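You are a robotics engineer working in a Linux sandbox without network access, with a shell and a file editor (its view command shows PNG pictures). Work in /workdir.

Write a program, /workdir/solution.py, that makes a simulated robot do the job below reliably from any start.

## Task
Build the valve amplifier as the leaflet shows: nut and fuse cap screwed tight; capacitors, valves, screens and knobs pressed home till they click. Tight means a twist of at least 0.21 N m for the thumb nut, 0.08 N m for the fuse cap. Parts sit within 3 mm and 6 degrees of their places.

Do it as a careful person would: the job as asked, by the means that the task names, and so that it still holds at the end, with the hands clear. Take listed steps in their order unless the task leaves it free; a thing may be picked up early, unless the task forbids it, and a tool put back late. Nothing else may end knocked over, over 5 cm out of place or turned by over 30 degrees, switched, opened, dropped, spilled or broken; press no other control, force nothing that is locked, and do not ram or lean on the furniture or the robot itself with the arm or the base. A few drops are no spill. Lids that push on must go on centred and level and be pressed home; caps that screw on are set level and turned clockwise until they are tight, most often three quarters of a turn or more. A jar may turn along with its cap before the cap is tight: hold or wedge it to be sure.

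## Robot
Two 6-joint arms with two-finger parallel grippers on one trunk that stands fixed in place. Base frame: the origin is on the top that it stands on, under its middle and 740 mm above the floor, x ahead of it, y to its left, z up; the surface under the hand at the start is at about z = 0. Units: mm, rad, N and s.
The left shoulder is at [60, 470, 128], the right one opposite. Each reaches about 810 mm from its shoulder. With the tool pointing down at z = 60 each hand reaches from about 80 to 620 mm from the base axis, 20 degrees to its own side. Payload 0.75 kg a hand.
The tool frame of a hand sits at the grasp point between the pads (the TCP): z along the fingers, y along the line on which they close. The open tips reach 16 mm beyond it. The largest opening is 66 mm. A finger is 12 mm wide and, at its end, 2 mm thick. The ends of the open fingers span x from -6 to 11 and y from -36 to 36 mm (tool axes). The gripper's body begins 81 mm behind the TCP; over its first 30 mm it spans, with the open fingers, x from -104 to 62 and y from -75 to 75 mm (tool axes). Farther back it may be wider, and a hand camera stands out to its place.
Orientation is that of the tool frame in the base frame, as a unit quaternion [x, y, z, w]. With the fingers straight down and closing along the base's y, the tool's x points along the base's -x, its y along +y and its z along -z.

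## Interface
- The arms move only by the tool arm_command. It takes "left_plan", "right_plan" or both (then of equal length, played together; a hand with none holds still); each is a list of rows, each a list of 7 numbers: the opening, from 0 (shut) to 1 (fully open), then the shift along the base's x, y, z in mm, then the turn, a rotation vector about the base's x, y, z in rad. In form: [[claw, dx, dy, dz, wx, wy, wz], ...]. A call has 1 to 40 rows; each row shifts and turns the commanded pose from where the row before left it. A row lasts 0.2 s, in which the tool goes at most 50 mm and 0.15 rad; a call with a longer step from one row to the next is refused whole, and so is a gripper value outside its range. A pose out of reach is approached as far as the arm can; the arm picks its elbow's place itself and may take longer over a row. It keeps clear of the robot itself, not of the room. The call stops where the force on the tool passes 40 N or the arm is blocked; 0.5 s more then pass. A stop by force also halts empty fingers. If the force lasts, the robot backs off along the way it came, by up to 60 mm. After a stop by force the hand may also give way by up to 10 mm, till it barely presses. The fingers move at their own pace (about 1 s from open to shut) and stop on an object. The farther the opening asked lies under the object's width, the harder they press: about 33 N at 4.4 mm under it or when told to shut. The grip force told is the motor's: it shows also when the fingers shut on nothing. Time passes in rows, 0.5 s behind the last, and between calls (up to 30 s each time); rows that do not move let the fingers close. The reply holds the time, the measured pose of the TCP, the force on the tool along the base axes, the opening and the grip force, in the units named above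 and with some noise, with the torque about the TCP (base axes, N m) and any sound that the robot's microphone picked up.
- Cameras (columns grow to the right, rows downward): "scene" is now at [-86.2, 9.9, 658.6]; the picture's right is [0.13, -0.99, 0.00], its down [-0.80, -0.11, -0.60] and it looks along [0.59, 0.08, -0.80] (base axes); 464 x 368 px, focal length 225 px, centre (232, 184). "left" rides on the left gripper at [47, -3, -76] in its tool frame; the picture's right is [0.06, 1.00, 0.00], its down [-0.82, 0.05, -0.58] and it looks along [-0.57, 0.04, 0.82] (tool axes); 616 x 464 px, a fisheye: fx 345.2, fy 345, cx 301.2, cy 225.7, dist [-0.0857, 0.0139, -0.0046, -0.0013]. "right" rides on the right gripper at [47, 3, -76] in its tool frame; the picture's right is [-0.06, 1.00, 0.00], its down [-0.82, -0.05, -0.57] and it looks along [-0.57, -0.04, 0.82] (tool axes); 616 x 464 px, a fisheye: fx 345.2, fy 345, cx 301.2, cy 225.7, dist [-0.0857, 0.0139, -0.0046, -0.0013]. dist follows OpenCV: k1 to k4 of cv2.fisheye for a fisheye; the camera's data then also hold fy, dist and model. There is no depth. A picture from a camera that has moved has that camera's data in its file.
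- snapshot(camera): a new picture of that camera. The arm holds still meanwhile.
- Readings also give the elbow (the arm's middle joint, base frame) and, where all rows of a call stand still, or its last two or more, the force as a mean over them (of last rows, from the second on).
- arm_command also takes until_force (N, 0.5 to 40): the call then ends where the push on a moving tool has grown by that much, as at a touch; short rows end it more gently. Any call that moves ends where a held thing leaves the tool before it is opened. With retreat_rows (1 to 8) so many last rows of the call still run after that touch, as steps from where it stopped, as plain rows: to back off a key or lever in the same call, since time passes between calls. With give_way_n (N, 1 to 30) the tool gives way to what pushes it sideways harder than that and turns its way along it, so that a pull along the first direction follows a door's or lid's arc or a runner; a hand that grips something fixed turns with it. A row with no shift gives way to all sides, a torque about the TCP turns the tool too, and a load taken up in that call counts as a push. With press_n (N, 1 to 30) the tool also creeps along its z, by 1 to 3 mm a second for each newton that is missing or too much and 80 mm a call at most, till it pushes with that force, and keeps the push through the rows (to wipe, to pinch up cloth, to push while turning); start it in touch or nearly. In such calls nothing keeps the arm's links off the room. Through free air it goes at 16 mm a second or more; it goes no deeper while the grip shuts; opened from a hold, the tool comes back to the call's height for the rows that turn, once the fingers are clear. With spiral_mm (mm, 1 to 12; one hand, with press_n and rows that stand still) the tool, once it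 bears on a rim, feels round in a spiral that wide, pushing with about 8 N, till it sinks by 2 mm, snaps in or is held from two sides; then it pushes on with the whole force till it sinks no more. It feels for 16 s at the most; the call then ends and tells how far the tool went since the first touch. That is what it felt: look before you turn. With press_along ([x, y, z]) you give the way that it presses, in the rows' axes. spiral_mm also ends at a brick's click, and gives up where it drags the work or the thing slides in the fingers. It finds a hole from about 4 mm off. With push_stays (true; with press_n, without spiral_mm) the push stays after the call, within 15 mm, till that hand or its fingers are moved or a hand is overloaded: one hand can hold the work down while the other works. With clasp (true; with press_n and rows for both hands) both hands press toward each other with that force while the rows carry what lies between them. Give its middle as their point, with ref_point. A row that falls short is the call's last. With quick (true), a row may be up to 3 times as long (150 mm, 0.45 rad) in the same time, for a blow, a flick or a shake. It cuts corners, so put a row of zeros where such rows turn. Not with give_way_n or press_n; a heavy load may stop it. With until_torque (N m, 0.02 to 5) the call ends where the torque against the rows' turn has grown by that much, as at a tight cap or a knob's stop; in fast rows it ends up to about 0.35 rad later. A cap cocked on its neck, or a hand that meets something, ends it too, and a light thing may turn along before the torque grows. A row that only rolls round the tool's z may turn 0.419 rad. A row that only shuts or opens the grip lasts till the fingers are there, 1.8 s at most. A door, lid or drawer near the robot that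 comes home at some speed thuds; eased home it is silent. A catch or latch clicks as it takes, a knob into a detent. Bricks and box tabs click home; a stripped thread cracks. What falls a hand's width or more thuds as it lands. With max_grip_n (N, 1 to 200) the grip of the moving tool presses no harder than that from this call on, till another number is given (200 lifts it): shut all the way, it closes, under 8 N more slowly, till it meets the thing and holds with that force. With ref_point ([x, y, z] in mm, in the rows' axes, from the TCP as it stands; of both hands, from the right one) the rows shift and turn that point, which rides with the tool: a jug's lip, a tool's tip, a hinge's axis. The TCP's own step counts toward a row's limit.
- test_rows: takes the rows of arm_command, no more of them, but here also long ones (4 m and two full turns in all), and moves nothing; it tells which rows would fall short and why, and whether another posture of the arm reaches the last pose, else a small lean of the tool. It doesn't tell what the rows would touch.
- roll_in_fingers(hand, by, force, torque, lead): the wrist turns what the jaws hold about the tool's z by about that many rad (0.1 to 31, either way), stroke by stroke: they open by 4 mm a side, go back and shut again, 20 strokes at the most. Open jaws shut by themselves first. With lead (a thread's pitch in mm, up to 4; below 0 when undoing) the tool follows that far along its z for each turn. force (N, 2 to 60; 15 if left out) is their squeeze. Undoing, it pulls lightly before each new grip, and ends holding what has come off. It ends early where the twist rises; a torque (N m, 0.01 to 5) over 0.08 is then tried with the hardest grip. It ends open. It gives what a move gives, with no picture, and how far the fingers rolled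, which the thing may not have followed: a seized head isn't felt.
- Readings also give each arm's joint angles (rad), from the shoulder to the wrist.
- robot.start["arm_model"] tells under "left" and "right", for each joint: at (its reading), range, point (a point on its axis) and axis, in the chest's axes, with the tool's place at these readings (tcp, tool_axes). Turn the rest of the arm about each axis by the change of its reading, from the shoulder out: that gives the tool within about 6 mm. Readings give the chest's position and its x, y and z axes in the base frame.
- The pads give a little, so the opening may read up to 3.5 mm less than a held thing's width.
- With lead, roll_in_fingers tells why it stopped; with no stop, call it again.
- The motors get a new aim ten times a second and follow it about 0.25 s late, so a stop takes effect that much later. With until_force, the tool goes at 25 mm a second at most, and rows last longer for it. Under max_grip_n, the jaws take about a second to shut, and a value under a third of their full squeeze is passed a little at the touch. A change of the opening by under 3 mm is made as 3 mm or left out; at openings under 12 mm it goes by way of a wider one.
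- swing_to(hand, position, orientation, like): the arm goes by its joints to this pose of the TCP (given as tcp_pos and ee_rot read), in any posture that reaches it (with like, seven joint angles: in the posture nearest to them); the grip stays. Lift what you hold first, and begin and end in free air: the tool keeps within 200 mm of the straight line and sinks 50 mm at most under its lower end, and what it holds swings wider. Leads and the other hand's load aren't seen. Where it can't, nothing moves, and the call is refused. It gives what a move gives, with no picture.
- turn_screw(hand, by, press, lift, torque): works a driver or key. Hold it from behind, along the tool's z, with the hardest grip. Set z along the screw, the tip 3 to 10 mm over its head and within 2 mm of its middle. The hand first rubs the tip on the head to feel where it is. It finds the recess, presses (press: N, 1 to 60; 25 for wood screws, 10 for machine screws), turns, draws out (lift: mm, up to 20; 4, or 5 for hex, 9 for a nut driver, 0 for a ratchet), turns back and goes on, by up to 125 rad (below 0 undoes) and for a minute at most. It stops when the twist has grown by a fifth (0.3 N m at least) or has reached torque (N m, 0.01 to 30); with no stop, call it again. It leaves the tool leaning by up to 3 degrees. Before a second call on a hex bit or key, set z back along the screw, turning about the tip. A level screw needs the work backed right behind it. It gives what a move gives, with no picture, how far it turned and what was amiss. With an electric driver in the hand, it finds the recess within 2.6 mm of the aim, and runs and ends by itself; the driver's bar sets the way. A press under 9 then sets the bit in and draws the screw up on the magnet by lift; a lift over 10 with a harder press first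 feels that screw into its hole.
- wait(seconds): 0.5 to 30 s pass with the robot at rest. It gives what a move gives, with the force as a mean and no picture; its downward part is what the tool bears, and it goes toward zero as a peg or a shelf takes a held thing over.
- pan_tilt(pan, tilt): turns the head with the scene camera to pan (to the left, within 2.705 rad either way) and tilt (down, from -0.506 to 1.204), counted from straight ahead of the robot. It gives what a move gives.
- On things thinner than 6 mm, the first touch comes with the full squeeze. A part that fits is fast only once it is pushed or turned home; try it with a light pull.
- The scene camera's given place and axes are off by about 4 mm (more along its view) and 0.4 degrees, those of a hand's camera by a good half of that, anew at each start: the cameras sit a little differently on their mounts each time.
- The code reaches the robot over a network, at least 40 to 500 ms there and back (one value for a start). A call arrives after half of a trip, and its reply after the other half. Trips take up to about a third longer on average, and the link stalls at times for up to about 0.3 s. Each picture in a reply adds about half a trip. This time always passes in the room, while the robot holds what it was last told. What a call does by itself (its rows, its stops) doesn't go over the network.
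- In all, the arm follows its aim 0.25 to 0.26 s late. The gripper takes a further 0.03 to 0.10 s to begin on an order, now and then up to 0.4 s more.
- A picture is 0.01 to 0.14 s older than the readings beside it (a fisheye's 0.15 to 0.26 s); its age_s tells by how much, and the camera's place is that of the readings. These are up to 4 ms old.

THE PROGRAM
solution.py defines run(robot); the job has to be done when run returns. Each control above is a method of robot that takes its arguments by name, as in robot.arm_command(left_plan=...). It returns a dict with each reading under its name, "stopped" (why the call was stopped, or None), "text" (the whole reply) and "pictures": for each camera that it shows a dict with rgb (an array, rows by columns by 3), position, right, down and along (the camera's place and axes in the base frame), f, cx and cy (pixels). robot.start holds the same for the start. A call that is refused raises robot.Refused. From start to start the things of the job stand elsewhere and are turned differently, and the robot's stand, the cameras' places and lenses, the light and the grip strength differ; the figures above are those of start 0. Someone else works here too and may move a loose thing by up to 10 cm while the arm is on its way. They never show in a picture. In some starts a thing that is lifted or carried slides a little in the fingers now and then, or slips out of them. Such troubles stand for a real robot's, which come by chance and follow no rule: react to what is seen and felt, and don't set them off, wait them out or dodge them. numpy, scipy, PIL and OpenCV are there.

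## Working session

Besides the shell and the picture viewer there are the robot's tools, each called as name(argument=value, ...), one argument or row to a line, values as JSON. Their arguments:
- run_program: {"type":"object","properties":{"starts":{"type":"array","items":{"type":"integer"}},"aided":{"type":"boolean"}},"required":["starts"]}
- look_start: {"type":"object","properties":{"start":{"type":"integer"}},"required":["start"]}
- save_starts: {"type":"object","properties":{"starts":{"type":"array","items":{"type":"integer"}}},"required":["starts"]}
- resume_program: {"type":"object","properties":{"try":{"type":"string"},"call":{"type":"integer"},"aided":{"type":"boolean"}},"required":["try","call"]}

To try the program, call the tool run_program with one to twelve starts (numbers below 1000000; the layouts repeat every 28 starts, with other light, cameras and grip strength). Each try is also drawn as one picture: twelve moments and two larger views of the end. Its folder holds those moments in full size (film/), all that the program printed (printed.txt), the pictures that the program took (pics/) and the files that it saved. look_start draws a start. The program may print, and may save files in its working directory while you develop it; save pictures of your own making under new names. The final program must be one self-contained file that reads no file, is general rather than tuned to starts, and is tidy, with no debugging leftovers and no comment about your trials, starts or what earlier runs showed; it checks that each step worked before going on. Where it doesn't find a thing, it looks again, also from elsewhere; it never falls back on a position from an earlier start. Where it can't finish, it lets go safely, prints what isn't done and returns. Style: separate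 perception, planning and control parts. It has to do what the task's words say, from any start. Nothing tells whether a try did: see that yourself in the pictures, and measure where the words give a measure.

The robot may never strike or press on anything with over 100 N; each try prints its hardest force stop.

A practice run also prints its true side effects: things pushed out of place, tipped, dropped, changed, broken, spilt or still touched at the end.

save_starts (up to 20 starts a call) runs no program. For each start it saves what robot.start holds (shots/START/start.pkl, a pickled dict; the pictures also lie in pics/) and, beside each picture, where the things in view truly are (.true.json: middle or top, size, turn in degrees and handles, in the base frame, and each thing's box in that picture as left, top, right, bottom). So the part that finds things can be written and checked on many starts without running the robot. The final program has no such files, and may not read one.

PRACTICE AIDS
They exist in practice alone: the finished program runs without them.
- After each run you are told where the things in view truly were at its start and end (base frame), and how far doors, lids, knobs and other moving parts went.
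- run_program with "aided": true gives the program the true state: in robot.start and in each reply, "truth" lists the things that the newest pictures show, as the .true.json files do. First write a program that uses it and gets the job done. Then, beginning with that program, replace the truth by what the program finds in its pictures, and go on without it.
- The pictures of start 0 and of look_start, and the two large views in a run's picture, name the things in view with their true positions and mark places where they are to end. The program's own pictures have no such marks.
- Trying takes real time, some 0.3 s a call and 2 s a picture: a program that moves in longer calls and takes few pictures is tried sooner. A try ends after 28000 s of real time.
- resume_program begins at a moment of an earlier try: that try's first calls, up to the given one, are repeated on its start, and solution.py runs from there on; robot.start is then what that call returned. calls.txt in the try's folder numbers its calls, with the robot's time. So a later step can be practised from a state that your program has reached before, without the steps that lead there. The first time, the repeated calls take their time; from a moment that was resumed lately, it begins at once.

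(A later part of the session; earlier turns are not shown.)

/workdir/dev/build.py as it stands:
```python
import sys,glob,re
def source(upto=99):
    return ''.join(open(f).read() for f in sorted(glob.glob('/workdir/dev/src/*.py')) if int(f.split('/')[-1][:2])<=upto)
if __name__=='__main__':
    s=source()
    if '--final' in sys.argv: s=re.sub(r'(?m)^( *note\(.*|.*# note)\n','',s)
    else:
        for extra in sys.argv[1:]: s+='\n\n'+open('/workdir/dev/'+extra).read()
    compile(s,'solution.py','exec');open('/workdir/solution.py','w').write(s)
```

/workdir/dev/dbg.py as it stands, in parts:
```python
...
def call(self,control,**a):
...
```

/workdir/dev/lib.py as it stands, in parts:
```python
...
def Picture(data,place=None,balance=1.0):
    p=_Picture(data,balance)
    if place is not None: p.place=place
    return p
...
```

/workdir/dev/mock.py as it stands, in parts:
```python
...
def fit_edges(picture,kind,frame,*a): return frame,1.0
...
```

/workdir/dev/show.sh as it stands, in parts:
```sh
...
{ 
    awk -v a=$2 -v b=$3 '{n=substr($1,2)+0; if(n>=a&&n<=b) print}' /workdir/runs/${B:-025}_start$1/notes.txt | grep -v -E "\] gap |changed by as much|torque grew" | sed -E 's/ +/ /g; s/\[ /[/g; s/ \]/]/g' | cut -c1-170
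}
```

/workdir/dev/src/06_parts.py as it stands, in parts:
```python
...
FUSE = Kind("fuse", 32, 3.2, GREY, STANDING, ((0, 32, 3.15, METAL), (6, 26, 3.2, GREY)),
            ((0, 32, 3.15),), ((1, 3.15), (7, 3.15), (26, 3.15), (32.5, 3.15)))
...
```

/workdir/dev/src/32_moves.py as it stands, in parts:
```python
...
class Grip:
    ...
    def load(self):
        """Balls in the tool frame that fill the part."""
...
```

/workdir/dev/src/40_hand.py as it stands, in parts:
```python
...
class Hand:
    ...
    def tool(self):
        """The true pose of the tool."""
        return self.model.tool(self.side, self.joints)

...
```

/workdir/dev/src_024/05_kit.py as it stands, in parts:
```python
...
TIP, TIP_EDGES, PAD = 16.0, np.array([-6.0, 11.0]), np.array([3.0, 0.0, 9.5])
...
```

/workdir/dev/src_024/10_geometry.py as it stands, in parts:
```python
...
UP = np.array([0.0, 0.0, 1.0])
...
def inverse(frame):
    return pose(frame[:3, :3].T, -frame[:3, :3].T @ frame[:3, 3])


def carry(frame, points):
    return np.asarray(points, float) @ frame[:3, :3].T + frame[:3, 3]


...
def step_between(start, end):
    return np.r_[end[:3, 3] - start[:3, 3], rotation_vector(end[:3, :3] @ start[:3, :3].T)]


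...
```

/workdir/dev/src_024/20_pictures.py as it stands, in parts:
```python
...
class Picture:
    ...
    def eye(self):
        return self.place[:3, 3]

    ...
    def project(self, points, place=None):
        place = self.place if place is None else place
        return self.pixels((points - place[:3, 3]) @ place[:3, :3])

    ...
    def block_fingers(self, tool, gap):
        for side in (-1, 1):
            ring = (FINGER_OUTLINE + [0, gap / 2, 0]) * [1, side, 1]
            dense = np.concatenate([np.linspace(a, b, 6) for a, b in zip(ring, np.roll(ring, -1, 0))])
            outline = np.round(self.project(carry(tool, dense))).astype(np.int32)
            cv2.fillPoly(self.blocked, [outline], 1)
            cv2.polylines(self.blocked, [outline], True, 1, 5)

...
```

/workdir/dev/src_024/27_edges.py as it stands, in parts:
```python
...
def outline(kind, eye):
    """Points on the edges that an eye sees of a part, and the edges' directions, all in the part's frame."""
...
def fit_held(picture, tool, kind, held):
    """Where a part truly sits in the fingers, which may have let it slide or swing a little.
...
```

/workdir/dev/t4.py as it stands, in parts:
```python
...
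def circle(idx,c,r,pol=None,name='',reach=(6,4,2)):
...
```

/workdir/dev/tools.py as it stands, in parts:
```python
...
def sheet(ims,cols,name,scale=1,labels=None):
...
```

```bash
cd /workdir/dev; cat t68.py | head -30; cat t85.py; cat src/27_edges.py; grep -n "FUSE" src/06_parts.py | head -20
```

```text
from lib import *
KINDS={k.name:k for k in (*KIT,FUSE,EMPTY_STAND)}
def state(run,call):
    D,C,room,pics=session(run);snap=[x for x in D['log'][:call] if 'parts' in x][-1]
    room.bare=D['bare'];room.parts=[Part(KINDS[n],f,a,way_round=1.0) for n,f,a in snap['parts']];room.filled=[s for s in STEPS if s.name in snap['filled']]
    room.update_clutter();return D,C,room,pics
if __name__=='__main__':
  for run,call,kind in (('019_start313',222,FUSE_CAP),('019_start318',488,GREEN_VALVE)):
    D,C,room,pics=state(run,call);part=room.loose(kind)[0];seat=STEPS[len(room.filled)]
    print(run,part.middle,part.axis,C.chassis[:2,3],room.leaflet[:2,3],room.leaflet[:2,0],'true at start',[c for k,c in true_parts(int(run[-3:])) if k is kind])
    print('furn',room.from_furniture(part.middle[None]),'clutter',room.from_clutter(part.middle[None]),[(p.kind.name,p.middle) for p in room.parts if p is not part and np.linalg.norm(p.middle-part.middle)<90])
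    P=MovePlanner(room,part,seat,[])
    for side in SIDES:
        arm=C.arms[side]
        for slant in UPRIGHT_SLANTS+RAISING_SLANTS+RELAYING_SLANTS:
            grip=Grip(kind,slant);tools=part.frame@SPINS@grip.tool
            roll=np.abs(tools[...,2,1]);us=(tools[...,2,2]<(-0.55 if slant>0 else -0.45))&(roll<0.51)
            if not us.any(): continue
            tools=tools[us];ease=np.minimum(arm.ease(tools),arm.ease(shifted(tools,UP*50))+0.05)
            if ease.max()<-0.3: continue
            ok=ease>0
            th,tb=room.clearances(tools,BODY_BALLS,P.cylinders);body=np.minimum(th.min(-1),tb.min(-1));fc=P.finger_costs(tools,grip)[0]
            c=P.rate(arm,grip,part.frame[None],50)[0]
            there=P.rate(arm,grip,seat.frame(C.chassis,seat.home)[None],seat.clear-seat.home+15,at_seat=True)[0]
            print(side,slant,'ease %.2f'%ease.max(),ok.sum(),'body',body[ok].max() if ok.any() else body.max(),'fing',fc[ok].min() if ok.any() else '',c,'seat',there)
"""t85 RUN a-b : true place of the part near the tool at each snapshot, beside the seat of the step"""
from lib import *
KINDS={k.name:k for k in (*KIT,FUSE)};TN={v:k for k,v in NAMES.items()};TN[FUSE]='fuse'
np.set_printoptions(precision=1,suppress=True,linewidth=170)
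def show(run,a,b):
  D=load(run);L=D['log']
  for n in range(a,b+1):
    e=L[n-1]
    if 'truth' not in e or 'side' not in e: continue
    seat=[s for s in STEPS if s.name==e['state']['step']][0];T=e['tool'][e['side']]
    tr=[t for t in e['truth'] if t[0]==TN[seat.kind]]
    if not tr: print(n,'-');continue
    t=min(tr,key=lambda t:np.linalg.norm(t[1]-T[:3,3]));ch=[t for t in e['truth'] if 'chassis' in t[0]]
    C=e['chassis'].copy()
    if ch: C[:2,3]=ch[0][1][:2]
    print(n,e['tag'][:6],'true mid',t[1],'off',carry(inverse(seat.frame(C,seat.entry+seat.kind.height/2)),t[1]),'tilt',t[2],'in tool',carry(inverse(T),t[1]),'tool',T[:3,3])
if __name__=='__main__':
  for arg in sys.argv[1:]:
    run,r=arg.split(':');print(run);show('024_start'+run if len(run)==3 else run,*map(int,r.split('-')))


# =====================================================================================================
# Perception: a part's exact pose, from its edges in a close picture
# =====================================================================================================

@lru_cache(maxsize=2)
def edge_field(picture, blur):
    """At each pixel, the doubled angle of the edge there as a vector that is the longer the sharper the edge is."""
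    image = cv2.GaussianBlur(np.log(picture.rgb + np.float32(12)), (0, 0), blur)
    dx, dy = (cv2.Sobel(image, -1, *order, scale=blur / 8) for order in ((1, 0), (0, 1)))
    doubled = np.dstack([(dy * dy - dx * dx).sum(-1), -2 * (dx * dy).sum(-1)])
    return doubled / (np.linalg.norm(doubled, axis=-1, keepdims=True) + 0.001) ** 0.75


def outline(kind, eye):
    """Points on the edges that an eye sees of a part, and the edges' directions, all in the part's frame."""
    points, along = [], []
    for height, radius in kind.rims:
        angles = np.linspace(0, 2 * math.pi, 16 + int(2 * radius), endpoint=False)
        ring = np.c_[np.cos(angles), np.sin(angles), 0 * angles]
        points.append(radius * ring + UP * height)
        along.append(np.cross(UP, ring))
    for low, high, radius in kind.walls:
        heights = np.arange(low + 1, high, 2.5)[:, None]
        for side in (-1, 1) * int(np.hypot(*eye[:2]) > 1.5 * radius):
            points.append(radius * heading(math.atan2(eye[1], eye[0]) + side * math.acos(radius / np.hypot(*eye[:2]))) + UP * heights)
            along.append(UP + 0 * heights)
    if kind.upright:
        centre = UP * (kind.height - kind.radius)
        sight, share = unit(eye - centre), kind.radius / np.linalg.norm(eye - centre)
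        ring = np.array([heading(angle) for angle in np.arange(48) * math.pi / 24]) @ [*square_to(sight), sight]
        dome = kind.radius * (share * sight + math.sqrt(1 - share ** 2) * ring)
        points.append(centre + dome[dome[:, 2] > 0])
        along.append(np.cross(sight, ring)[dome[:, 2] > 0])
    points, along = np.concatenate(points), np.concatenate(along)
    rays = points + unit(eye - points) * np.arange(1, 60, 1.0)[:, None, None]
    radii, heights = np.hypot(rays[..., 0], rays[..., 1]), rays[..., 2]
    hidden = np.any([(radii < radius - 0.3) & (low + 0.2 < heights) & (heights < high - 0.2) for low, high, radius in kind.walls], (0, 1))
    return points[~hidden], along[~hidden]


def fit_edges(picture, kind, frame, motions, pivot):
    """Moves a part's frame till its edges lie on those of the picture; returns it with how sharp they are there.

    The rows of motions are the usual shifts and turns about the pivot; much larger ones need clear evidence.
    """
    def moved(guesses):
        steps = guesses @ motions
        turns = Rotation.from_rotvec(steps[:, 3:]).as_matrix()
        return turns @ frame[:3, :3], pivot + steps[:, :3] + turns @ (frame[:3, 3] - pivot)

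    reach = np.abs(motions[:, :3]).sum(1) + np.abs(motions[:, 3:]).sum(1) * kind.height / 2
    pixel = np.linalg.norm(pivot - picture.eye) / picture.focal[0]
    best, random = np.zeros(len(motions)), np.random.default_rng(0)
    for blur, spread in ((2.0, np.linspace(0, 5, 2000)[:, None]), (1.0, np.ones((200, 1)) * np.minimum(2 * pixel / reach, 1))):
        here = pose(*(value[0] for value in moved(best[None])))
        points, along = outline(kind, carry(inverse(here), picture.eye))
        pixels = picture.project(carry(here, points))
        x, y = unit(picture.project(carry(here, points + 0.1 * along)) - pixels).T
        doubled, edges = np.c_[x * x - y * y, 2 * x * y], edge_field(picture, blur)

        def responses(guesses):
            rots, feet = moved(guesses)
            return (sample(edges, picture.project(points @ np.swapaxes(rots, 1, 2) + feet[:, None])) * doubled).sum(-1)

        best, _ = climb(lambda guesses: responses(guesses).mean(1) - 0.035 * np.log1p((guesses ** 2).sum(1) / 3),
                        best + random.normal(size=(len(spread), len(best))) * spread, np.minimum(blur * pixel / reach, 1.5), 4, 150)
    return pose(*(value[0] for value in moved(best[None]))), float(np.clip(responses(best[None]) / 0.25, -1, 1).mean())


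def fit_held(picture, tool, kind, held):
    """Where a part truly sits in the fingers, which may have let it slide or swing a little.

    Glass and the fuse's bright ends show faint edges, which tell little of how deep they sit.
    """
    across, along = (0.5, 0.3) if kind.upright else (0.5, 0.6) if kind is FUSE else (0.7, 1.2)
    motions = np.diag([across, 0.2, along, 0, 0.008, 0])[[0, 1, 2, 4]] @ np.kron(np.eye(2), tool[:3, :3].T)
    frame, sharpness = fit_edges(picture, kind, tool @ held, motions, carry(tool, PAD))
    note('in hand', sharpness, step_between(held, inverse(tool) @ frame) * [1, 1, 1, 57.3, 57.3, 57.3])
    return inverse(tool) @ frame
52:FUSE = Kind("fuse", 32, 3.2, GREY, STANDING, ((0, 32, 3.15, METAL), (6, 26, 3.2, GREY)),
54:FUSE_CAP = Kind("fuse cap", 27, 11, SMOKY, STANDING, ((0, 27, 11, DARK), (26, 27.1, 7.3, GREY)),
64:FUSE_STAND = Kind("fuse stand", 36, 15, GREY, STANDING,
67:STAND_TOP, FUSE_IN_STAND = 15.0, 4.0
69:TUBES, EITHER_WAY_UP = (CAPACITOR, SCREEN), (TRANSFORMER, NUT, FUSE)
70:KIT = {TRANSFORMER: 1, DISC: 1, NUT: 1, FUSE_STAND: 1, FUSE_CAP: 1, CAPACITOR: 2, GREEN_VALVE: 3, SCREEN: 3,
106:    Seat("fuse", FUSE, FUSE_HOLDER, HOLDER_TOP, HOLDER_TOP, DECK, SLIDE, 5.5),
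107:    Seat("fuse cap", FUSE_CAP, FUSE_HOLDER, DECK + 32, HOLDER_TOP, DECK + 10, SCREW, 1.4, 0.08, (0.1, 0.16)),
174:        pieces = kind.pieces if kind in (DISC, FUSE_STAND) else [(0, kind.height, kind.radius, PLAIN)]
```

```bash
cd /workdir/dev; sed -i "s/'024_start'+run/'025_start'+run/" t85.py; python3 t85.py 376:218-244; cat > v1.py <<'E'
"""v1 RUN call,call.. [crop] : hand pictures around the fingers"""
from lib import *
run=sys.argv[1];run='025_start'+run if len(run)==3 else run
D=load(run);L=D['log'];ims=[]
for n in map(int,sys.argv[2].split(',')):
    while 'data' not in L[n-1]: n+=1
    im=L[n-1]['data']['rgb']
    if len(sys.argv)>3: im=cv2.resize(im[130:370,180:420],None,fx=2,fy=2,interpolation=cv2.INTER_CUBIC)
    im=im.copy();cv2.putText(im,str(n),(5,20),0,.7,(255,255,0),2);ims.append(im)
sheet(ims,min(len(ims),3 if len(sys.argv)>3 else 2),'/tmp/v.png')
E
python3 v1.py 376 221,226,231,243 1
```

```text
376
221 track  true mid [317.0, 260.0, 90.0] off [ 2.9 -0.2 16. ] tilt 1 in tool [-0.5  3.3 21.5] tool [313.8 258.9 111.5]
226 track  true mid [314.0, 259.0, 83.0] off [-0.6 -0.2  9. ] tilt 9 in tool [ 0.1  2.  20.6] tool [313.  256.4 103.5]
231 track  true mid [314.0, 261.0, 82.0] off [-0.4  1.6  8. ] tilt 14 in tool [ 0.7  2.6 20.4] tool [312.7 257.7 102.3]
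244 after  true mid [323.0, 243.0, 53.0] off [  7.7 -16.6 -21. ] tilt 134 in tool [-25.6   2.   50.6] tool [314.7 255.9 107.6]
```

View /tmp/v.png

```text
The path /tmp/v.png does not exist. Please provide a valid path.
```

View /tmp/v.png

```text
The path /tmp/v.png does not exist. Please provide a valid path.
```

```bash
cd /workdir/dev; sed -n 30,45p tools.py; ls -la /tmp/v.png /workdir/dev/*.png /workdir/*.png 2>&1 | tail -5
```

```text
    for k,i in enumerate(ims):
        if i.ndim==2: i=np.dstack([i]*3)
        W[k//cols*h:k//cols*h+i.shape[0],k%cols*w:k%cols*w+i.shape[1]]=i
        if labels: cv2.putText(W,str(labels[k]),(k%cols*w+3,k//cols*h+14),0,0.5,(255,255,0),1)
    cv2.imwrite('/workdir/v/'+name+'.png',W[...,::-1])
ls: cannot access '/tmp/v.png': No such file or directory
ls: cannot access '/workdir/dev/*.png': No such file or directory
ls: cannot access '/workdir/*.png': No such file or directory
```

```bash
cd /workdir/dev; sed -i "s#'/tmp/v.png'#'v'#" v1.py; python3 v1.py 376 221,226,231,243 1; ls /workdir/v/v.png
```

```text
/workdir/v/v.png
```

View /workdir/v/v.png

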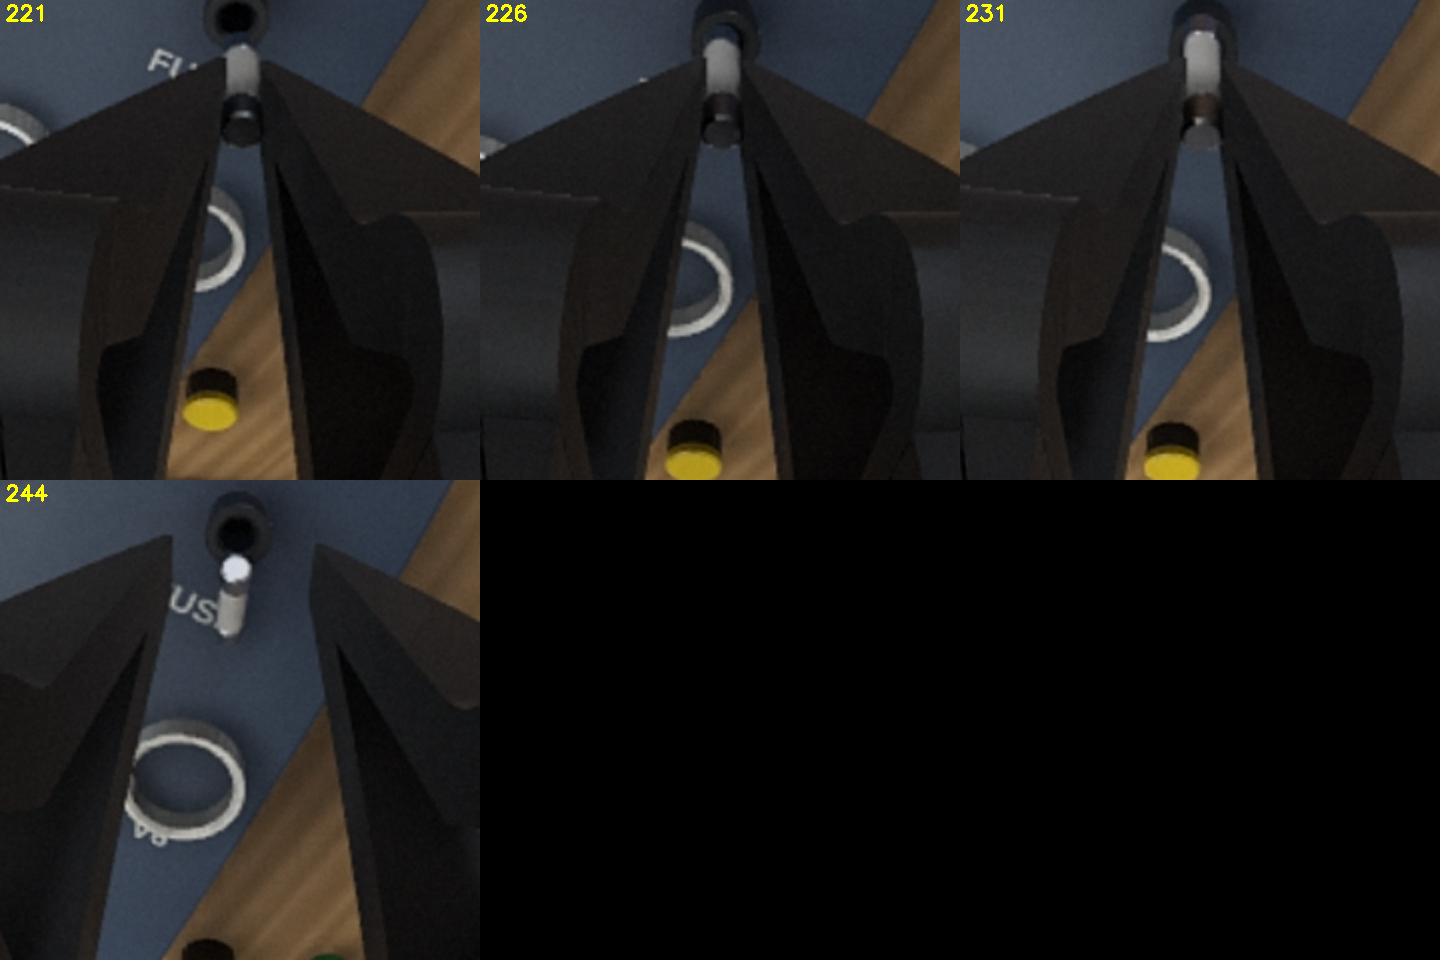

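```bash
cd /workdir/dev; cat > t97.py <<'E'
from lib import *
import glob,re
np.set_printoptions(precision=1,suppress=True,linewidth=170)
for d in sorted(glob.glob('/workdir/runs/02[45]_start*')):
    run=d.split('/')[-1];D=load(run);L=D['log'];on=False;out=[]
    for l in open(d+'/notes.txt'):
        if '=====' in l: on=l.strip().endswith('===== fuse')
        if not on: continue
        n=int(l[1:].split()[0]);l=re.sub(r' +',' ',l.split('] ',1)[1].strip()).replace('[ ','[').replace(' ]',']')
        if l.startswith('in hand'):
            v=[float(x) for x in l.split('[')[1][:-1].split()];t=[t for t in L[n-1].get('truth',[]) if t[0]=='fuse']
            out.append('L%d(%s x%.1f z%.1f t%.1f true %s)'%(n,l.split()[2],v[0],v[2],v[4],t[0][2] if t else '-'))
        if l.startswith('peck'): out.append('P'+l.split('] ')[0][5:]+']'+l.split()[-1][0])
        if l.startswith('down'): out.append('D'+l[5:].rsplit(' ',1)[0])
        if l.startswith('plan'): out.append(' '.join(l.split()[1:3]))
    print(run[2:].replace('_start',':'),' '.join(out))
E
python3 t97.py; sed -n 48,68p src/06_parts.py
```

```text
4:321 right 0 L232(0.63 x-0.2 z-0.0 t-0.2 true 0) P[0.1 -0.4 -7.6]5 D[0.4 -0.1 -1.1] [2.3 1.9 7.3]
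4:322 right 0 L230(0.69 x-0.0 z0.4 t-0.3 true 1) P[-1.7 1.1 -0.6]5 L237(0.77 x0.0 z0.0 t0.1 true 3) P[0. 0.1 -7.9]5 D[-0.2 0.2 0.2] [-1.8 -1.2 5.6]
4:323 right 0 L232(0.69 x0.2 z0.3 t-0.2 true 1) P[1.3 -1.1 -6.4]5 D[1.5 -1.5 -0.7] [11.1 12.5 6.1]
4:324 right 0 L216(0.76 x-0.4 z-0.2 t-0.2 true 1) P[-0.5 0.3 -6.7]5 D[-1.1 0.1 -0.3] [0.2 1.3 8.3]
4:327 left 0 L218(0.70 x0.1 z0.8 t-0.5 true 1) P[1. -1. -8.3]4 D[1.3 -1.6 1.7] [-1.9 1.3 18.1]
4:330 right 0 L291(0.73 x0.3 z0.8 t-0.4 true 0) P[0. -0.4 -7.2]5 D[-0.1 -0.1 -0.6] [0.6 0.3 6.2]
4:331 right 20 L197(0.56 x0.3 z0.4 t0.4 true 2) P[0.2 0.4 -6.2]5 D[0.3 0.2 0.5] [1.7 6.3 9.2]
4:333 left 0 L199(0.67 x-0.2 z0.1 t-0.3 true 1) P[0.7 0.7 -7.1]4 D[0.7 0.5 1.1] [-1.5 0.5 15.6]
4:335 left 0 L209(0.56 x-1.2 z-1.0 t-0.1 true 0) P[-0.5 0.2 -6.8]4 D[-0.7 -0.2 2.6] [0.4 -0.1 10.9]
4:341 right -10 L225(0.62 x-0.5 z-0.2 t0.1 true 0) P[0.4 -0.6 -9.]5 D[0.2 -0.6 0.3] [7.6 6.7 6.9]
4:345 right 35 L234(0.75 x0.5 z0.8 t-0.2 true 1) P[0.6 0.7 -2.5]5 L237(0.79 x-0.2 z0.0 t-0.2 true 1) L239(0.72 x0.1 z0.2 t0.0 true 1) P[2.7 1.5 -2.5]5 L247(0.75 x2.0 z2.8 t3.7 true 4) L249(0.95 x0.7 z3.4 t4.6 true 6) P[-0.6 1. -5.3]5 L256(0.98 x0.2 z0.2 t0.3 true 11) D[4.6 4.2 11.7] [4.4 10.2 17.9] D[5.7 3.6 11.1] [-2.2 -6.9 14.9] right 28 right 42 left 42 right -28 right 35
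4:346 left -20 L217(0.76 x0.4 z0.4 t0.0 true 0) P[0.9 0. -6.6]5 D[1.3 -0.6 1.9] [0.9 -0.4 9.]
5:364 right 0 L222(0.74 x-0.4 z0.2 t-0.3 true 0) P[0. -0.7 -7.5]F D[0.2 -0.5 0.6] [2.3 1.9 10.]
5:367 right 0 L218(0.71 x0.3 z0.5 t-0.3 true 1) P[0.1 0.3 -0.3]T L224(0.71 x-0.1 z0.2 t-0.1 true 1) P[-0.1 0.1 -0.2]T L228(0.70 x-0.2 z0.1 t-0.2 true 1) P[0. 0.6 -0.7]T L233(0.74 x-0.1 z0.1 t-0.1 true 2) P[-0.9 -0.3 -0.3]T L241(0.71 x0.1 z-0.1 t0.1 true 3) P[-0.4 -0. -6.6]F D[-0.3 -0.3 0.9] [-3.1 -3.1 9.9]
5:369 right -10 L214(0.61 x0.5 z0.5 t0.1 true 0) P[-0.5 0.7 0.5]T L222(0.58 x0.0 z0.1 t0.0 true 1) P[-0.9 0.8 0.]T L232(0.62 x0.4 z0.2 t0.2 true 2) P[0.2 -0.2 -8.3]F D[0. -0.2 1.1] [-9.4 -9.2 1.7]
5:373 right 35 L253(0.88 x3.5 z4.1 t7.5 true 0) P[2.9 2.6 -5.7]F D[2.5 2.3 1.6] [-8.2 -16.9 2.1]
5:374 left -20 L223(0.67 x0.6 z0.3 t0.2 true 1) left 10 L241(0.74 x-0.4 z0.4 t-0.9 true 1) P[0.5 -0.3 -7.2]F D[0.1 -0.1 2.4] [-3.2 2.2 12.1]
5:376 left 0 L221(0.81 x-3.6 z1.8 t-4.5 true 1) P[0.7 -1.9 -0.9]T L226(0.62 x0.2 z0.0 t0.3 true 9) P[1. -1.8 -1.]T L231(0.72 x0.2 z6.7 t-5.9 true 14) P[0.4 1.3 -7.6]F D[3.5 -6.3 5.8] [4.1 -6.8 18.] D[3.7 -7.8 4.3] [1.5 -6.2 19.6]
5:379 right 0 L215(0.76 x0.4 z0.7 t-0.3 true 2) right -10 L234(0.63 x-0.4 z-0.3 t-0.0 true 1) P[-0.6 0.3 -7.8]F D[0. 0.2 -0.7] [-4. -4.2 5.1]
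5:380 right 0 L216(0.59 x-0.5 z-0.4 t-0.0 true 1) P[-0.7 0.4 -6.]F D[-1.1 1. -0.6] [0.7 0.6 5.5]
5:384 right 0 L231(0.54 x-0.3 z0.1 t-0.2 true 1) P[-0.4 0.3 -6.7]F D[-0.6 0.3 0.1] [2.9 5. 13.3]
5:386 right 0 L267(0.75 x-2.1 z0.9 t-3.9 true 0) P[-1.9 1.2 -6.3]F D[-1.7 0.8 -1.3] [-4.6 -5.2 6.4]
5:389 left 0 L218(0.64 x-0.3 z0.3 t-0.7 true 1) left 10 L236(0.77 x-0.0 z0.2 t-0.4 true 0) P[0.2 -0.4 -1.9]T L241(0.81 x-0.1 z0.1 t-0.2 true 0) P[0.5 0.1 -7.6]F D[0.3 0.2 -0.4] [0.6 -0.3 12.6]
5:391 left 0 L211(0.87 x-1.7 z1.0 t-4.0 true 1) left 10 L233(0.77 x-0.2 z0.2 t-0.4 true 0) P[0.4 0.7 0.6]T L238(0.75 x-0.1 z0.2 t-0.3 true 1) P[1.2 -0.1 -6.1]F D[0.9 -0. 1.3] [1.5 -2.3 15.2]
DISC = Kind("clamp disc", 11, 24, GREY, STANDING, ((0, 3, 24, METAL), (3, 11, 10.8, METAL), (-0.1, 11.1, 3.1, SHADE)),
            ((0, 3, 24), (3, 11, 10.6)), ((2.5, 23.9), (11, 10.6), (10.6, 3.4)))
NUT = Kind("thumb nut", 14, 14, YELLOW, STANDING, ((0, 14, 13.8, BRASS), (-0.1, 14.1, 2.8, SHADE)),
           ((0, 14, 13.8),), ((3.8, 13.5), (14.7, 13.3), (14.7, 3.2)))
FUSE = Kind("fuse", 32, 3.2, GREY, STANDING, ((0, 32, 3.15, METAL), (6, 26, 3.2, GREY)),
            ((0, 32, 3.15),), ((1, 3.15), (7, 3.15), (26, 3.15), (32.5, 3.15)))
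FUSE_CAP = Kind("fuse cap", 27, 11, SMOKY, STANDING, ((0, 27, 11, DARK), (26, 27.1, 7.3, GREY)),
                ((0, 27, 11),), ((1.5, 11), (27, 10.3), (27, 7.1)))
CAPACITOR = Kind("capacitor", 46, 15, BLUE, LYING, ((0, 45.6, 15, BLUE), (45, 46, 12, METAL)),
                 ((0, 46, 15),), ((0.5, 15), (46, 14), (46.3, 11.7)))
SCREEN = Kind("valve screen", 52, 14.5, GREY, LYING, ((0, 52, 14.5, METAL), (-0.1, 1, 12.5, DARK), (51, 52.1, 4.5, DARK)),
              ((0, 52, 14.5),), ((1, 14.5), (0, 12.5), (52, 14.5), (52, 5.4)))
GREEN_VALVE = valve("green valve", 46, 10, GREEN, 9.0, 6.0)
RED_VALVE = valve("red valve", 62, 13, RED, 11.4, 7.5)
BLACK_VALVE = valve("black valve", 80, 15.5, SMOKY, 13.4, 9.5)
RED_KNOB, BLUE_KNOB, YELLOW_KNOB = knob("red knob", RED), knob("blue knob", BLUE), knob("yellow knob", YELLOW)
FUSE_STAND = Kind("fuse stand", 36, 15, GREY, STANDING,
                  ((0, 14.9, 15, PLAIN), (14, 15, 14, MIRROR), (15, 35.5, 3.2, PLAIN), (35.5, 36, 3.15, GREY)),
                  ((0, 15, 15), (15, 36, 3.15)), ((0, 15), (15, 15), (30, 3.15), (36, 3.15)))
STAND_TOP, FUSE_IN_STAND = 15.0, 4.0
EMPTY_STAND = Kind("empty fuse stand", STAND_TOP, 15, PLAIN, STANDING, ())
```

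```bash
cd /workdir/dev; diff <(sed -n '/^def fit_held/,$p' src_024/27_edges.py) <(sed -n '/^def fit_held/,$p' src/27_edges.py); cat > t98.py <<'E'
from lib import *
import glob,re
np.set_printoptions(precision=1,suppress=True,linewidth=170)
def cases():
  import os
  if os.path.exists('fuse_looks.pkl'): return pickle.load(open('fuse_looks.pkl','rb'))
  out=[]
  for d in sorted(glob.glob('/workdir/runs/02[45]_start*')):
    run=d.split('/')[-1];D=load(run);L=D['log'];on=False;first=False
    for l in open(d+'/notes.txt'):
        if '=====' in l: on=l.strip().endswith('===== fuse')
        if not on: continue
        if 'taken' in l: first=True
        if 'in hand' in l:
            n=int(l[1:].split()[0]);e=L[n-1];t=[t for t in e.get('truth',[]) if t[0]=='fuse']
            data=dict(e['data']);data['rgb']=e['data']['rgb']
            out.append(dict(run=run,n=n,first=first,data=data,place=e['place'],balance=e['balance'],tool=e['place']@inverse(e['mount']),gap=e['gap'],held=e['state']['held'],tilt=t[0][2] if t else None,mid=t[0][1] if t else None));first=False
  pickle.dump(out,open('fuse_looks.pkl','wb'));return out
def pic(c):
    P=Picture(c['data'],c['place'],c['balance']);P.block_fingers(c['tool'],c['gap']);return P
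def crop(c,helds,kind=FUSE):
    P=pic(c);ctr=P.project(carry(c['tool']@c['held'],UP*16)).astype(int);x0,y0=ctr-[22,40];S=6
    im=cv2.resize(np.uint8(255*(c['data']['rgb'][y0:y0+80,x0:x0+44]/255.)**.6),None,fx=S,fy=S,interpolation=cv2.INTER_CUBIC)
    for h,col in zip(helds,((0,255,0),(255,0,0))):
        f=c['tool']@h;pts,_=outline(kind,carry(inverse(f),P.eye))
        for p in (P.project(carry(f,pts))-[x0,y0]+.5)*S: cv2.circle(im,tuple(map(int,p)),1,col,-1)
    return im
if __name__=='__main__':
    C=[c for c in cases() if (c['run'][-3:],c['n']) in (('376',221),('386',267),('391',211),('373',253),('364',222),('345',234))]
    a=[crop(c,[]) for c in C];b=[crop(c,[c['held'],fit_held(pic(c),c['tool'],FUSE,c['held'])]) for c in C]
    sheet(a+b,6,'v',labels=[c['run'][-3:] for c in C]*2)
E
python3 t98.py
```

```text
(no output)
```

View /workdir/v/v.png

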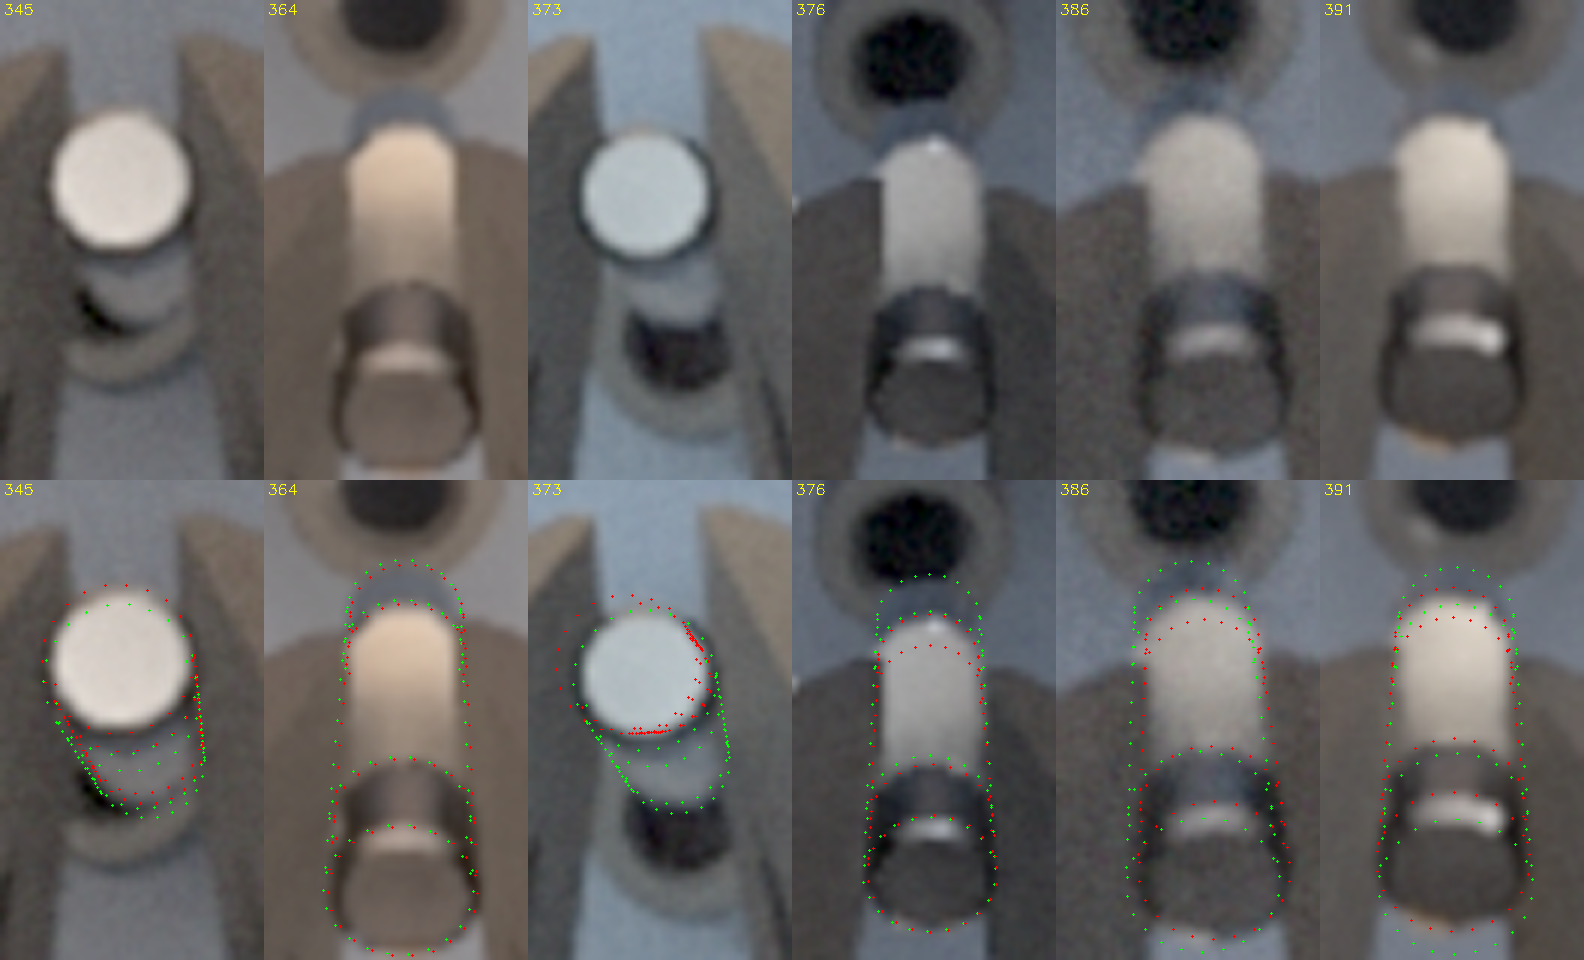

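```bash
cd /workdir/dev; cat > t99.py <<'E'
from t98 import *
import dataclasses,lib
def fh(picture, tool, kind, held,across=.5,along=.6,tilt=.008):
    motions = np.diag([across, 0.2, along, 0, tilt, 0])[[0, 1, 2, 4]] @ np.kron(np.eye(2), tool[:3, :3].T)
    frame, sharpness = fit_edges(picture, kind, tool @ held, motions, carry(tool, PAD))
    return inverse(tool) @ frame,sharpness
print([f.name for f in dataclasses.fields(FUSE)])
K2=dataclasses.replace(FUSE,walls=((7,32,3.1),),rims=((7,3.0),(26,3.15),(32.5,3.15)))
for c in cases():
    P=pic(c);s=''
    for K in (FUSE,K2):
        h,sh=fh(P,c['tool'],K,c['held']);d=step_between(c['held'],h)*[1,1,1,57.3,57.3,57.3]
        s+=' | %.2f x%5.1f z%5.1f t%5.1f abs %4.1f'%(sh,d[0],d[2],d[4],np.degrees(np.arccos((c['tool']@h)[2,2])))
    print(c['run'][-3:],c['n'],'F' if c['first'] else ' ','slant %3.0f'%np.degrees(np.arcsin(c['held'][0,2])),'true',c['tilt'],s)
E
python3 t99.py
```

```text
['name', 'height', 'radius', 'key', 'usually', 'pieces', 'walls', 'rims', 'upright']
321 232 F slant  -0 true 0  | 0.63 x -0.2 z -0.0 t -0.2 abs  0.1 | 0.75 x -0.2 z  0.0 t -0.1 abs  0.1
322 230 F slant   0 true 1  | 0.69 x -0.0 z  0.4 t -0.3 abs  0.5 | 0.77 x  0.2 z  0.3 t -0.3 abs  0.4
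322 237   slant   0 true 3  | 0.78 x  0.3 z  0.2 t  0.1 abs  0.4 | 0.76 x  0.3 z  0.2 t  0.1 abs  0.4
323 232 F slant  -0 true 1  | 0.69 x  0.2 z  0.3 t -0.2 abs  0.5 | 0.62 x  0.3 z  0.4 t -0.0 abs  0.5
324 216 F slant   0 true 1  | 0.76 x -0.4 z -0.2 t -0.2 abs  0.3 | 0.81 x -0.3 z -0.2 t -0.1 abs  0.3
327 218 F slant  -0 true 1  | 0.70 x  0.1 z  0.8 t -0.5 abs  0.5 | 0.73 x  0.4 z  0.6 t -0.2 abs  0.2
330 291 F slant  -0 true 0  | 0.73 x  0.3 z  0.8 t -0.4 abs  0.4 | 0.85 x  0.3 z  0.7 t -0.3 abs  0.4
331 197 F slant  20 true 2  | 0.56 x  0.3 z  0.4 t  0.4 abs  1.1 | 0.65 x  0.1 z  1.3 t -2.8 abs  2.5
333 199 F slant   0 true 1  | 0.67 x -0.2 z  0.1 t -0.3 abs  0.6 | 0.81 x -0.1 z  0.2 t -0.1 abs  0.4
335 209 F slant   0 true 0  | 0.56 x -1.2 z -1.0 t -0.1 abs  0.6 | 0.78 x  0.4 z  0.9 t -0.4 abs  0.9
341 225 F slant -10 true 0  | 0.62 x -0.5 z -0.2 t  0.1 abs  0.3 | 0.69 x -0.3 z -0.3 t  0.3 abs  0.4
345 234 F slant  35 true 1  | 0.75 x  0.5 z  0.8 t -0.2 abs  0.4 | 0.76 x  0.1 z  0.8 t -0.8 abs  0.5
345 237   slant  35 true 1  | 0.79 x  0.3 z  0.7 t -0.4 abs  0.4 | 0.90 x  4.5 z  2.2 t  6.9 abs  7.0
345 239   slant  35 true 1  | 0.73 x  0.6 z  0.7 t -0.1 abs  0.2 | 0.90 x  4.2 z  2.8 t  6.9 abs  7.2
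345 247   slant  35 true 4  | 0.92 x  4.5 z  4.0 t  7.1 abs  8.6 | 0.91 x  4.4 z  3.8 t  7.0 abs  8.5
345 249   slant  35 true 6  | 0.90 x  4.5 z  3.7 t  7.1 abs  3.9 | 0.89 x  4.1 z  4.0 t  7.1 abs  3.9
345 256   slant  35 true 11  | 0.93 x  5.0 z  3.2 t  7.6 abs  1.2 | 0.98 x  2.6 z  7.7 t  7.5 abs  1.2
346 217 F slant -20 true 0  | 0.76 x  0.4 z  0.4 t  0.0 abs  0.1 | 0.77 x  0.6 z  0.4 t  0.2 abs  0.1
364 222 F slant   0 true 0  | 0.74 x -0.4 z  0.2 t -0.3 abs  0.4 | 0.86 x -0.2 z  0.1 t -0.2 abs  0.3
367 218 F slant  -0 true 1  | 0.71 x  0.3 z  0.5 t -0.3 abs  0.3 | 0.79 x  0.3 z  0.5 t -0.3 abs  0.3
367 224   slant  -0 true 1  | 0.70 x  0.4 z  0.5 t -0.2 abs  0.4 | 0.75 x  0.4 z  0.5 t -0.1 abs  0.5
367 228   slant  -0 true 1  | 0.66 x  0.2 z  0.2 t -0.2 abs  0.7 | 0.76 x  0.5 z  0.4 t -0.2 abs  0.7
367 233   slant  -0 true 2  | 0.71 x  0.3 z  0.4 t -0.1 abs  1.2 | 0.77 x  0.5 z  0.3 t -0.0 abs  1.3
367 241   slant  -0 true 3  | 0.72 x  0.5 z  0.4 t  0.0 abs  1.4 | 0.76 x  0.5 z  0.3 t -0.0 abs  1.4
369 214 F slant -10 true 0  | 0.61 x  0.5 z  0.5 t  0.1 abs  0.3 | 0.61 x  0.5 z  0.5 t  0.1 abs  0.3
369 222   slant -10 true 1  | 0.58 x  0.5 z  0.5 t -0.0 abs  0.9 | 0.63 x  0.5 z  0.5 t  0.0 abs  0.8
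369 232   slant -10 true 2  | 0.62 x  1.0 z  0.7 t  0.3 abs  0.0 | 0.70 x  1.0 z  0.8 t  0.3 abs  0.0
373 253 F slant  35 true 0  | 0.88 x  3.5 z  4.1 t  7.5 abs  7.9 | 0.92 x  2.3 z  6.1 t  7.6 abs  8.0
374 223 F slant -19 true 1  | 0.67 x  0.6 z  0.3 t  0.2 abs  0.1 | 0.71 x  0.7 z  0.3 t  0.3 abs  0.2
374 241 F slant   9 true 1  | 0.74 x -0.4 z  0.4 t -0.9 abs  1.0 | 0.78 x  0.0 z  0.3 t -0.3 abs  0.5
376 221 F slant   0 true 1  | 0.81 x -3.6 z  1.8 t -4.5 abs  4.6 | 0.75 x -0.3 z  0.1 t -0.2 abs  0.3
376 226   slant   0 true 9  | 0.69 x  0.1 z -0.0 t  0.2 abs  5.1 | 0.68 x  0.1 z -0.1 t  0.2 abs  5.1
376 231   slant   0 true 14  | 0.61 x -0.2 z -0.2 t  0.1 abs  4.8 | 0.61 x  1.8 z  1.2 t  0.1 abs  4.8
379 215 F slant  -0 true 2  | 0.76 x  0.4 z  0.7 t -0.3 abs  0.8 | 0.81 x  0.3 z  0.8 t -0.6 abs  1.1
379 234 F slant -10 true 1  | 0.63 x -0.4 z -0.3 t -0.0 abs  0.2 | 0.67 x -0.5 z -0.2 t -0.1 abs  0.2
380 216 F slant   0 true 1  | 0.59 x -0.5 z -0.4 t -0.0 abs  0.4 | 0.72 x -0.5 z -0.3 t  0.0 abs  0.3
384 231 F slant  -0 true 1  | 0.54 x -0.3 z  0.1 t -0.2 abs  0.5 | 0.67 x -0.3 z  0.0 t -0.2 abs  0.5
386 267 F slant   0 true 0  | 0.75 x -2.1 z  0.9 t -3.9 abs  4.1 | 0.73 x  0.2 z  0.2 t -0.2 abs  0.4
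389 218 F slant  -0 true 1  | 0.64 x -0.3 z  0.3 t -0.7 abs  0.7 | 0.76 x  0.1 z  0.3 t -0.1 abs  0.2
389 236 F slant  10 true 0  | 0.77 x -0.0 z  0.2 t -0.4 abs  0.3 | 0.75 x  0.2 z  0.3 t -0.1 abs  0.1
389 241   slant  10 true 0  | 0.80 x -0.0 z  0.2 t -0.5 abs  0.7 | 0.82 x  0.2 z  0.3 t -0.1 abs  0.3
391 211 F slant   0 true 1  | 0.87 x -1.7 z  1.0 t -4.0 abs  4.3 | 0.83 x  0.3 z  0.9 t -0.6 abs  0.8
391 233 F slant  10 true 0  | 0.77 x -0.2 z  0.2 t -0.4 abs  0.3 | 0.73 x  0.1 z  0.2 t -0.1 abs  0.0
391 238   slant  10 true 1  | 0.75 x -0.1 z  0.3 t -0.6 abs  0.6 | 0.72 x  0.2 z  0.4 t -0.1 abs  0.9
```

```bash
cd /workdir/dev; cat > t100.py <<'E'
from t98 import *
import dataclasses,lib
def fh(picture, tool, kind, held,across=.5,along=.6,tilt=.008):
    motions = np.diag([across, 0.2, along, 0, tilt, 0])[[0, 1, 2, 4]] @ np.kron(np.eye(2), tool[:3, :3].T)
    frame, sharpness = fit_edges(picture, kind, tool @ held, motions, carry(tool, PAD))
    return inverse(tool) @ frame,sharpness
K2=dataclasses.replace(FUSE,walls=((7,32,3.1),),rims=((7,3.0),(26,3.15),(32.5,3.15)))
ims=[];lab=[]
for c in cases():
    if c['first'] and c['run'][-3:] not in('376','322','367','369','331'): continue
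    P=pic(c);s=''
    for t in (.02,.05):
        h,sh=fh(P,c['tool'],K2,c['held'],tilt=t);d=step_between(c['held'],h)*[1,1,1,57.3,57.3,57.3]
        s+=' | %.2f x%5.1f z%5.1f t%5.1f abs %4.1f'%(sh,d[0],d[2],d[4],np.degrees(np.arccos((c['tool']@h)[2,2])))
    print(c['run'][-3:],c['n'],'F' if c['first'] else ' ','slant %3.0f'%np.degrees(np.arcsin(c['held'][0,2])),'true',c['tilt'],s)
    if c['run'][-3:] in('376','322','367') and c['n'] not in(224,228,233): ims.append(crop(c,[c['held'],h],K2));lab.append('%s %d'%(c['run'][-3:],c['n']))
sheet(ims,7,'v',labels=lab)
E
python3 t100.py
```

```text
322 230 F slant   0 true 1  | 0.79 x -0.1 z  0.4 t -0.8 abs  1.0 | 0.79 x -0.3 z  0.3 t -1.3 abs  1.5
322 237   slant   0 true 3  | 0.75 x  0.4 z  0.1 t  0.4 abs  0.7 | 0.75 x  0.7 z  0.1 t  1.1 abs  1.4
331 197 F slant  20 true 2  | 0.52 x -4.9 z  0.0 t -6.4 abs  6.1 | 0.55 x -4.6 z -1.0 t -9.2 abs  8.9
345 237   slant  35 true 1  | 0.99 x  4.0 z  4.2 t  8.0 abs  8.1 | 0.99 x  4.3 z  4.2 t  8.4 abs  8.5
345 239   slant  35 true 1  | 0.98 x  4.0 z  4.6 t  8.4 abs  8.7 | 0.99 x  4.3 z  4.3 t  8.6 abs  8.9
345 247   slant  35 true 4  | 0.92 x  4.4 z  4.9 t  8.1 abs  9.6 | 1.00 x  2.8 z  8.4 t  8.6 abs 10.1
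345 249   slant  35 true 6  | 0.99 x  2.1 z  8.9 t  8.1 abs  4.9 | 0.92 x  4.4 z  4.4 t  8.1 abs  4.8
345 256   slant  35 true 11  | 1.00 x  2.3 z  8.8 t  8.0 abs  1.4 | 0.98 x  4.1 z  5.6 t  8.2 abs  1.5
367 218 F slant  -0 true 1  | 0.79 x  0.0 z  0.5 t -0.8 abs  0.9 | 0.78 x -0.2 z  0.4 t -1.3 abs  1.3
367 224   slant  -0 true 1  | 0.75 x  0.3 z  0.5 t -0.3 abs  0.3 | 0.75 x  0.3 z  0.6 t -0.4 abs  0.3
367 228   slant  -0 true 1  | 0.76 x  0.3 z  0.5 t -0.3 abs  0.6 | 0.76 x  0.4 z  0.4 t -0.3 abs  0.6
367 233   slant  -0 true 2  | 0.77 x  0.5 z  0.4 t  0.1 abs  1.3 | 0.78 x  0.6 z  0.3 t  0.3 abs  1.6
367 241   slant  -0 true 3  | 0.76 x  0.6 z  0.4 t  0.1 abs  1.5 | 0.76 x  0.6 z  0.3 t  0.1 abs  1.5
369 214 F slant -10 true 0  | 0.61 x  0.4 z  0.5 t -0.1 abs  0.3 | 0.62 x  0.6 z  0.6 t  0.3 abs  0.5
369 222   slant -10 true 1  | 0.63 x  0.5 z  0.5 t  0.0 abs  0.8 | 0.63 x  0.6 z  0.5 t  0.2 abs  0.7
369 232   slant -10 true 2  | 0.70 x  1.2 z  0.7 t  0.6 abs  0.3 | 0.57 x  1.6 z  0.2 t  2.8 abs  2.5
376 221 F slant   0 true 1  | 0.76 x -0.4 z -0.0 t -0.7 abs  0.9 | 0.77 x -0.6 z -0.0 t -1.1 abs  1.2
376 226   slant   0 true 9  | 0.70 x  0.7 z -0.0 t  1.5 abs  6.4 | 0.70 x  1.0 z -0.1 t  2.2 abs  7.0
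376 231   slant   0 true 14  | 0.66 x -1.8 z  7.3 t -9.3 abs  4.6 | 0.59 x  4.1 z -1.0 t 10.2 abs 14.9
389 241   slant  10 true 0  | 0.83 x  0.1 z  0.3 t -0.4 abs  0.6 | 0.82 x  0.1 z  0.3 t -0.4 abs  0.6
391 238   slant  10 true 1  | 0.73 x  0.1 z  0.3 t -0.2 abs  0.8 | 0.75 x -2.5 z  3.6 t-11.1 abs 10.2
```

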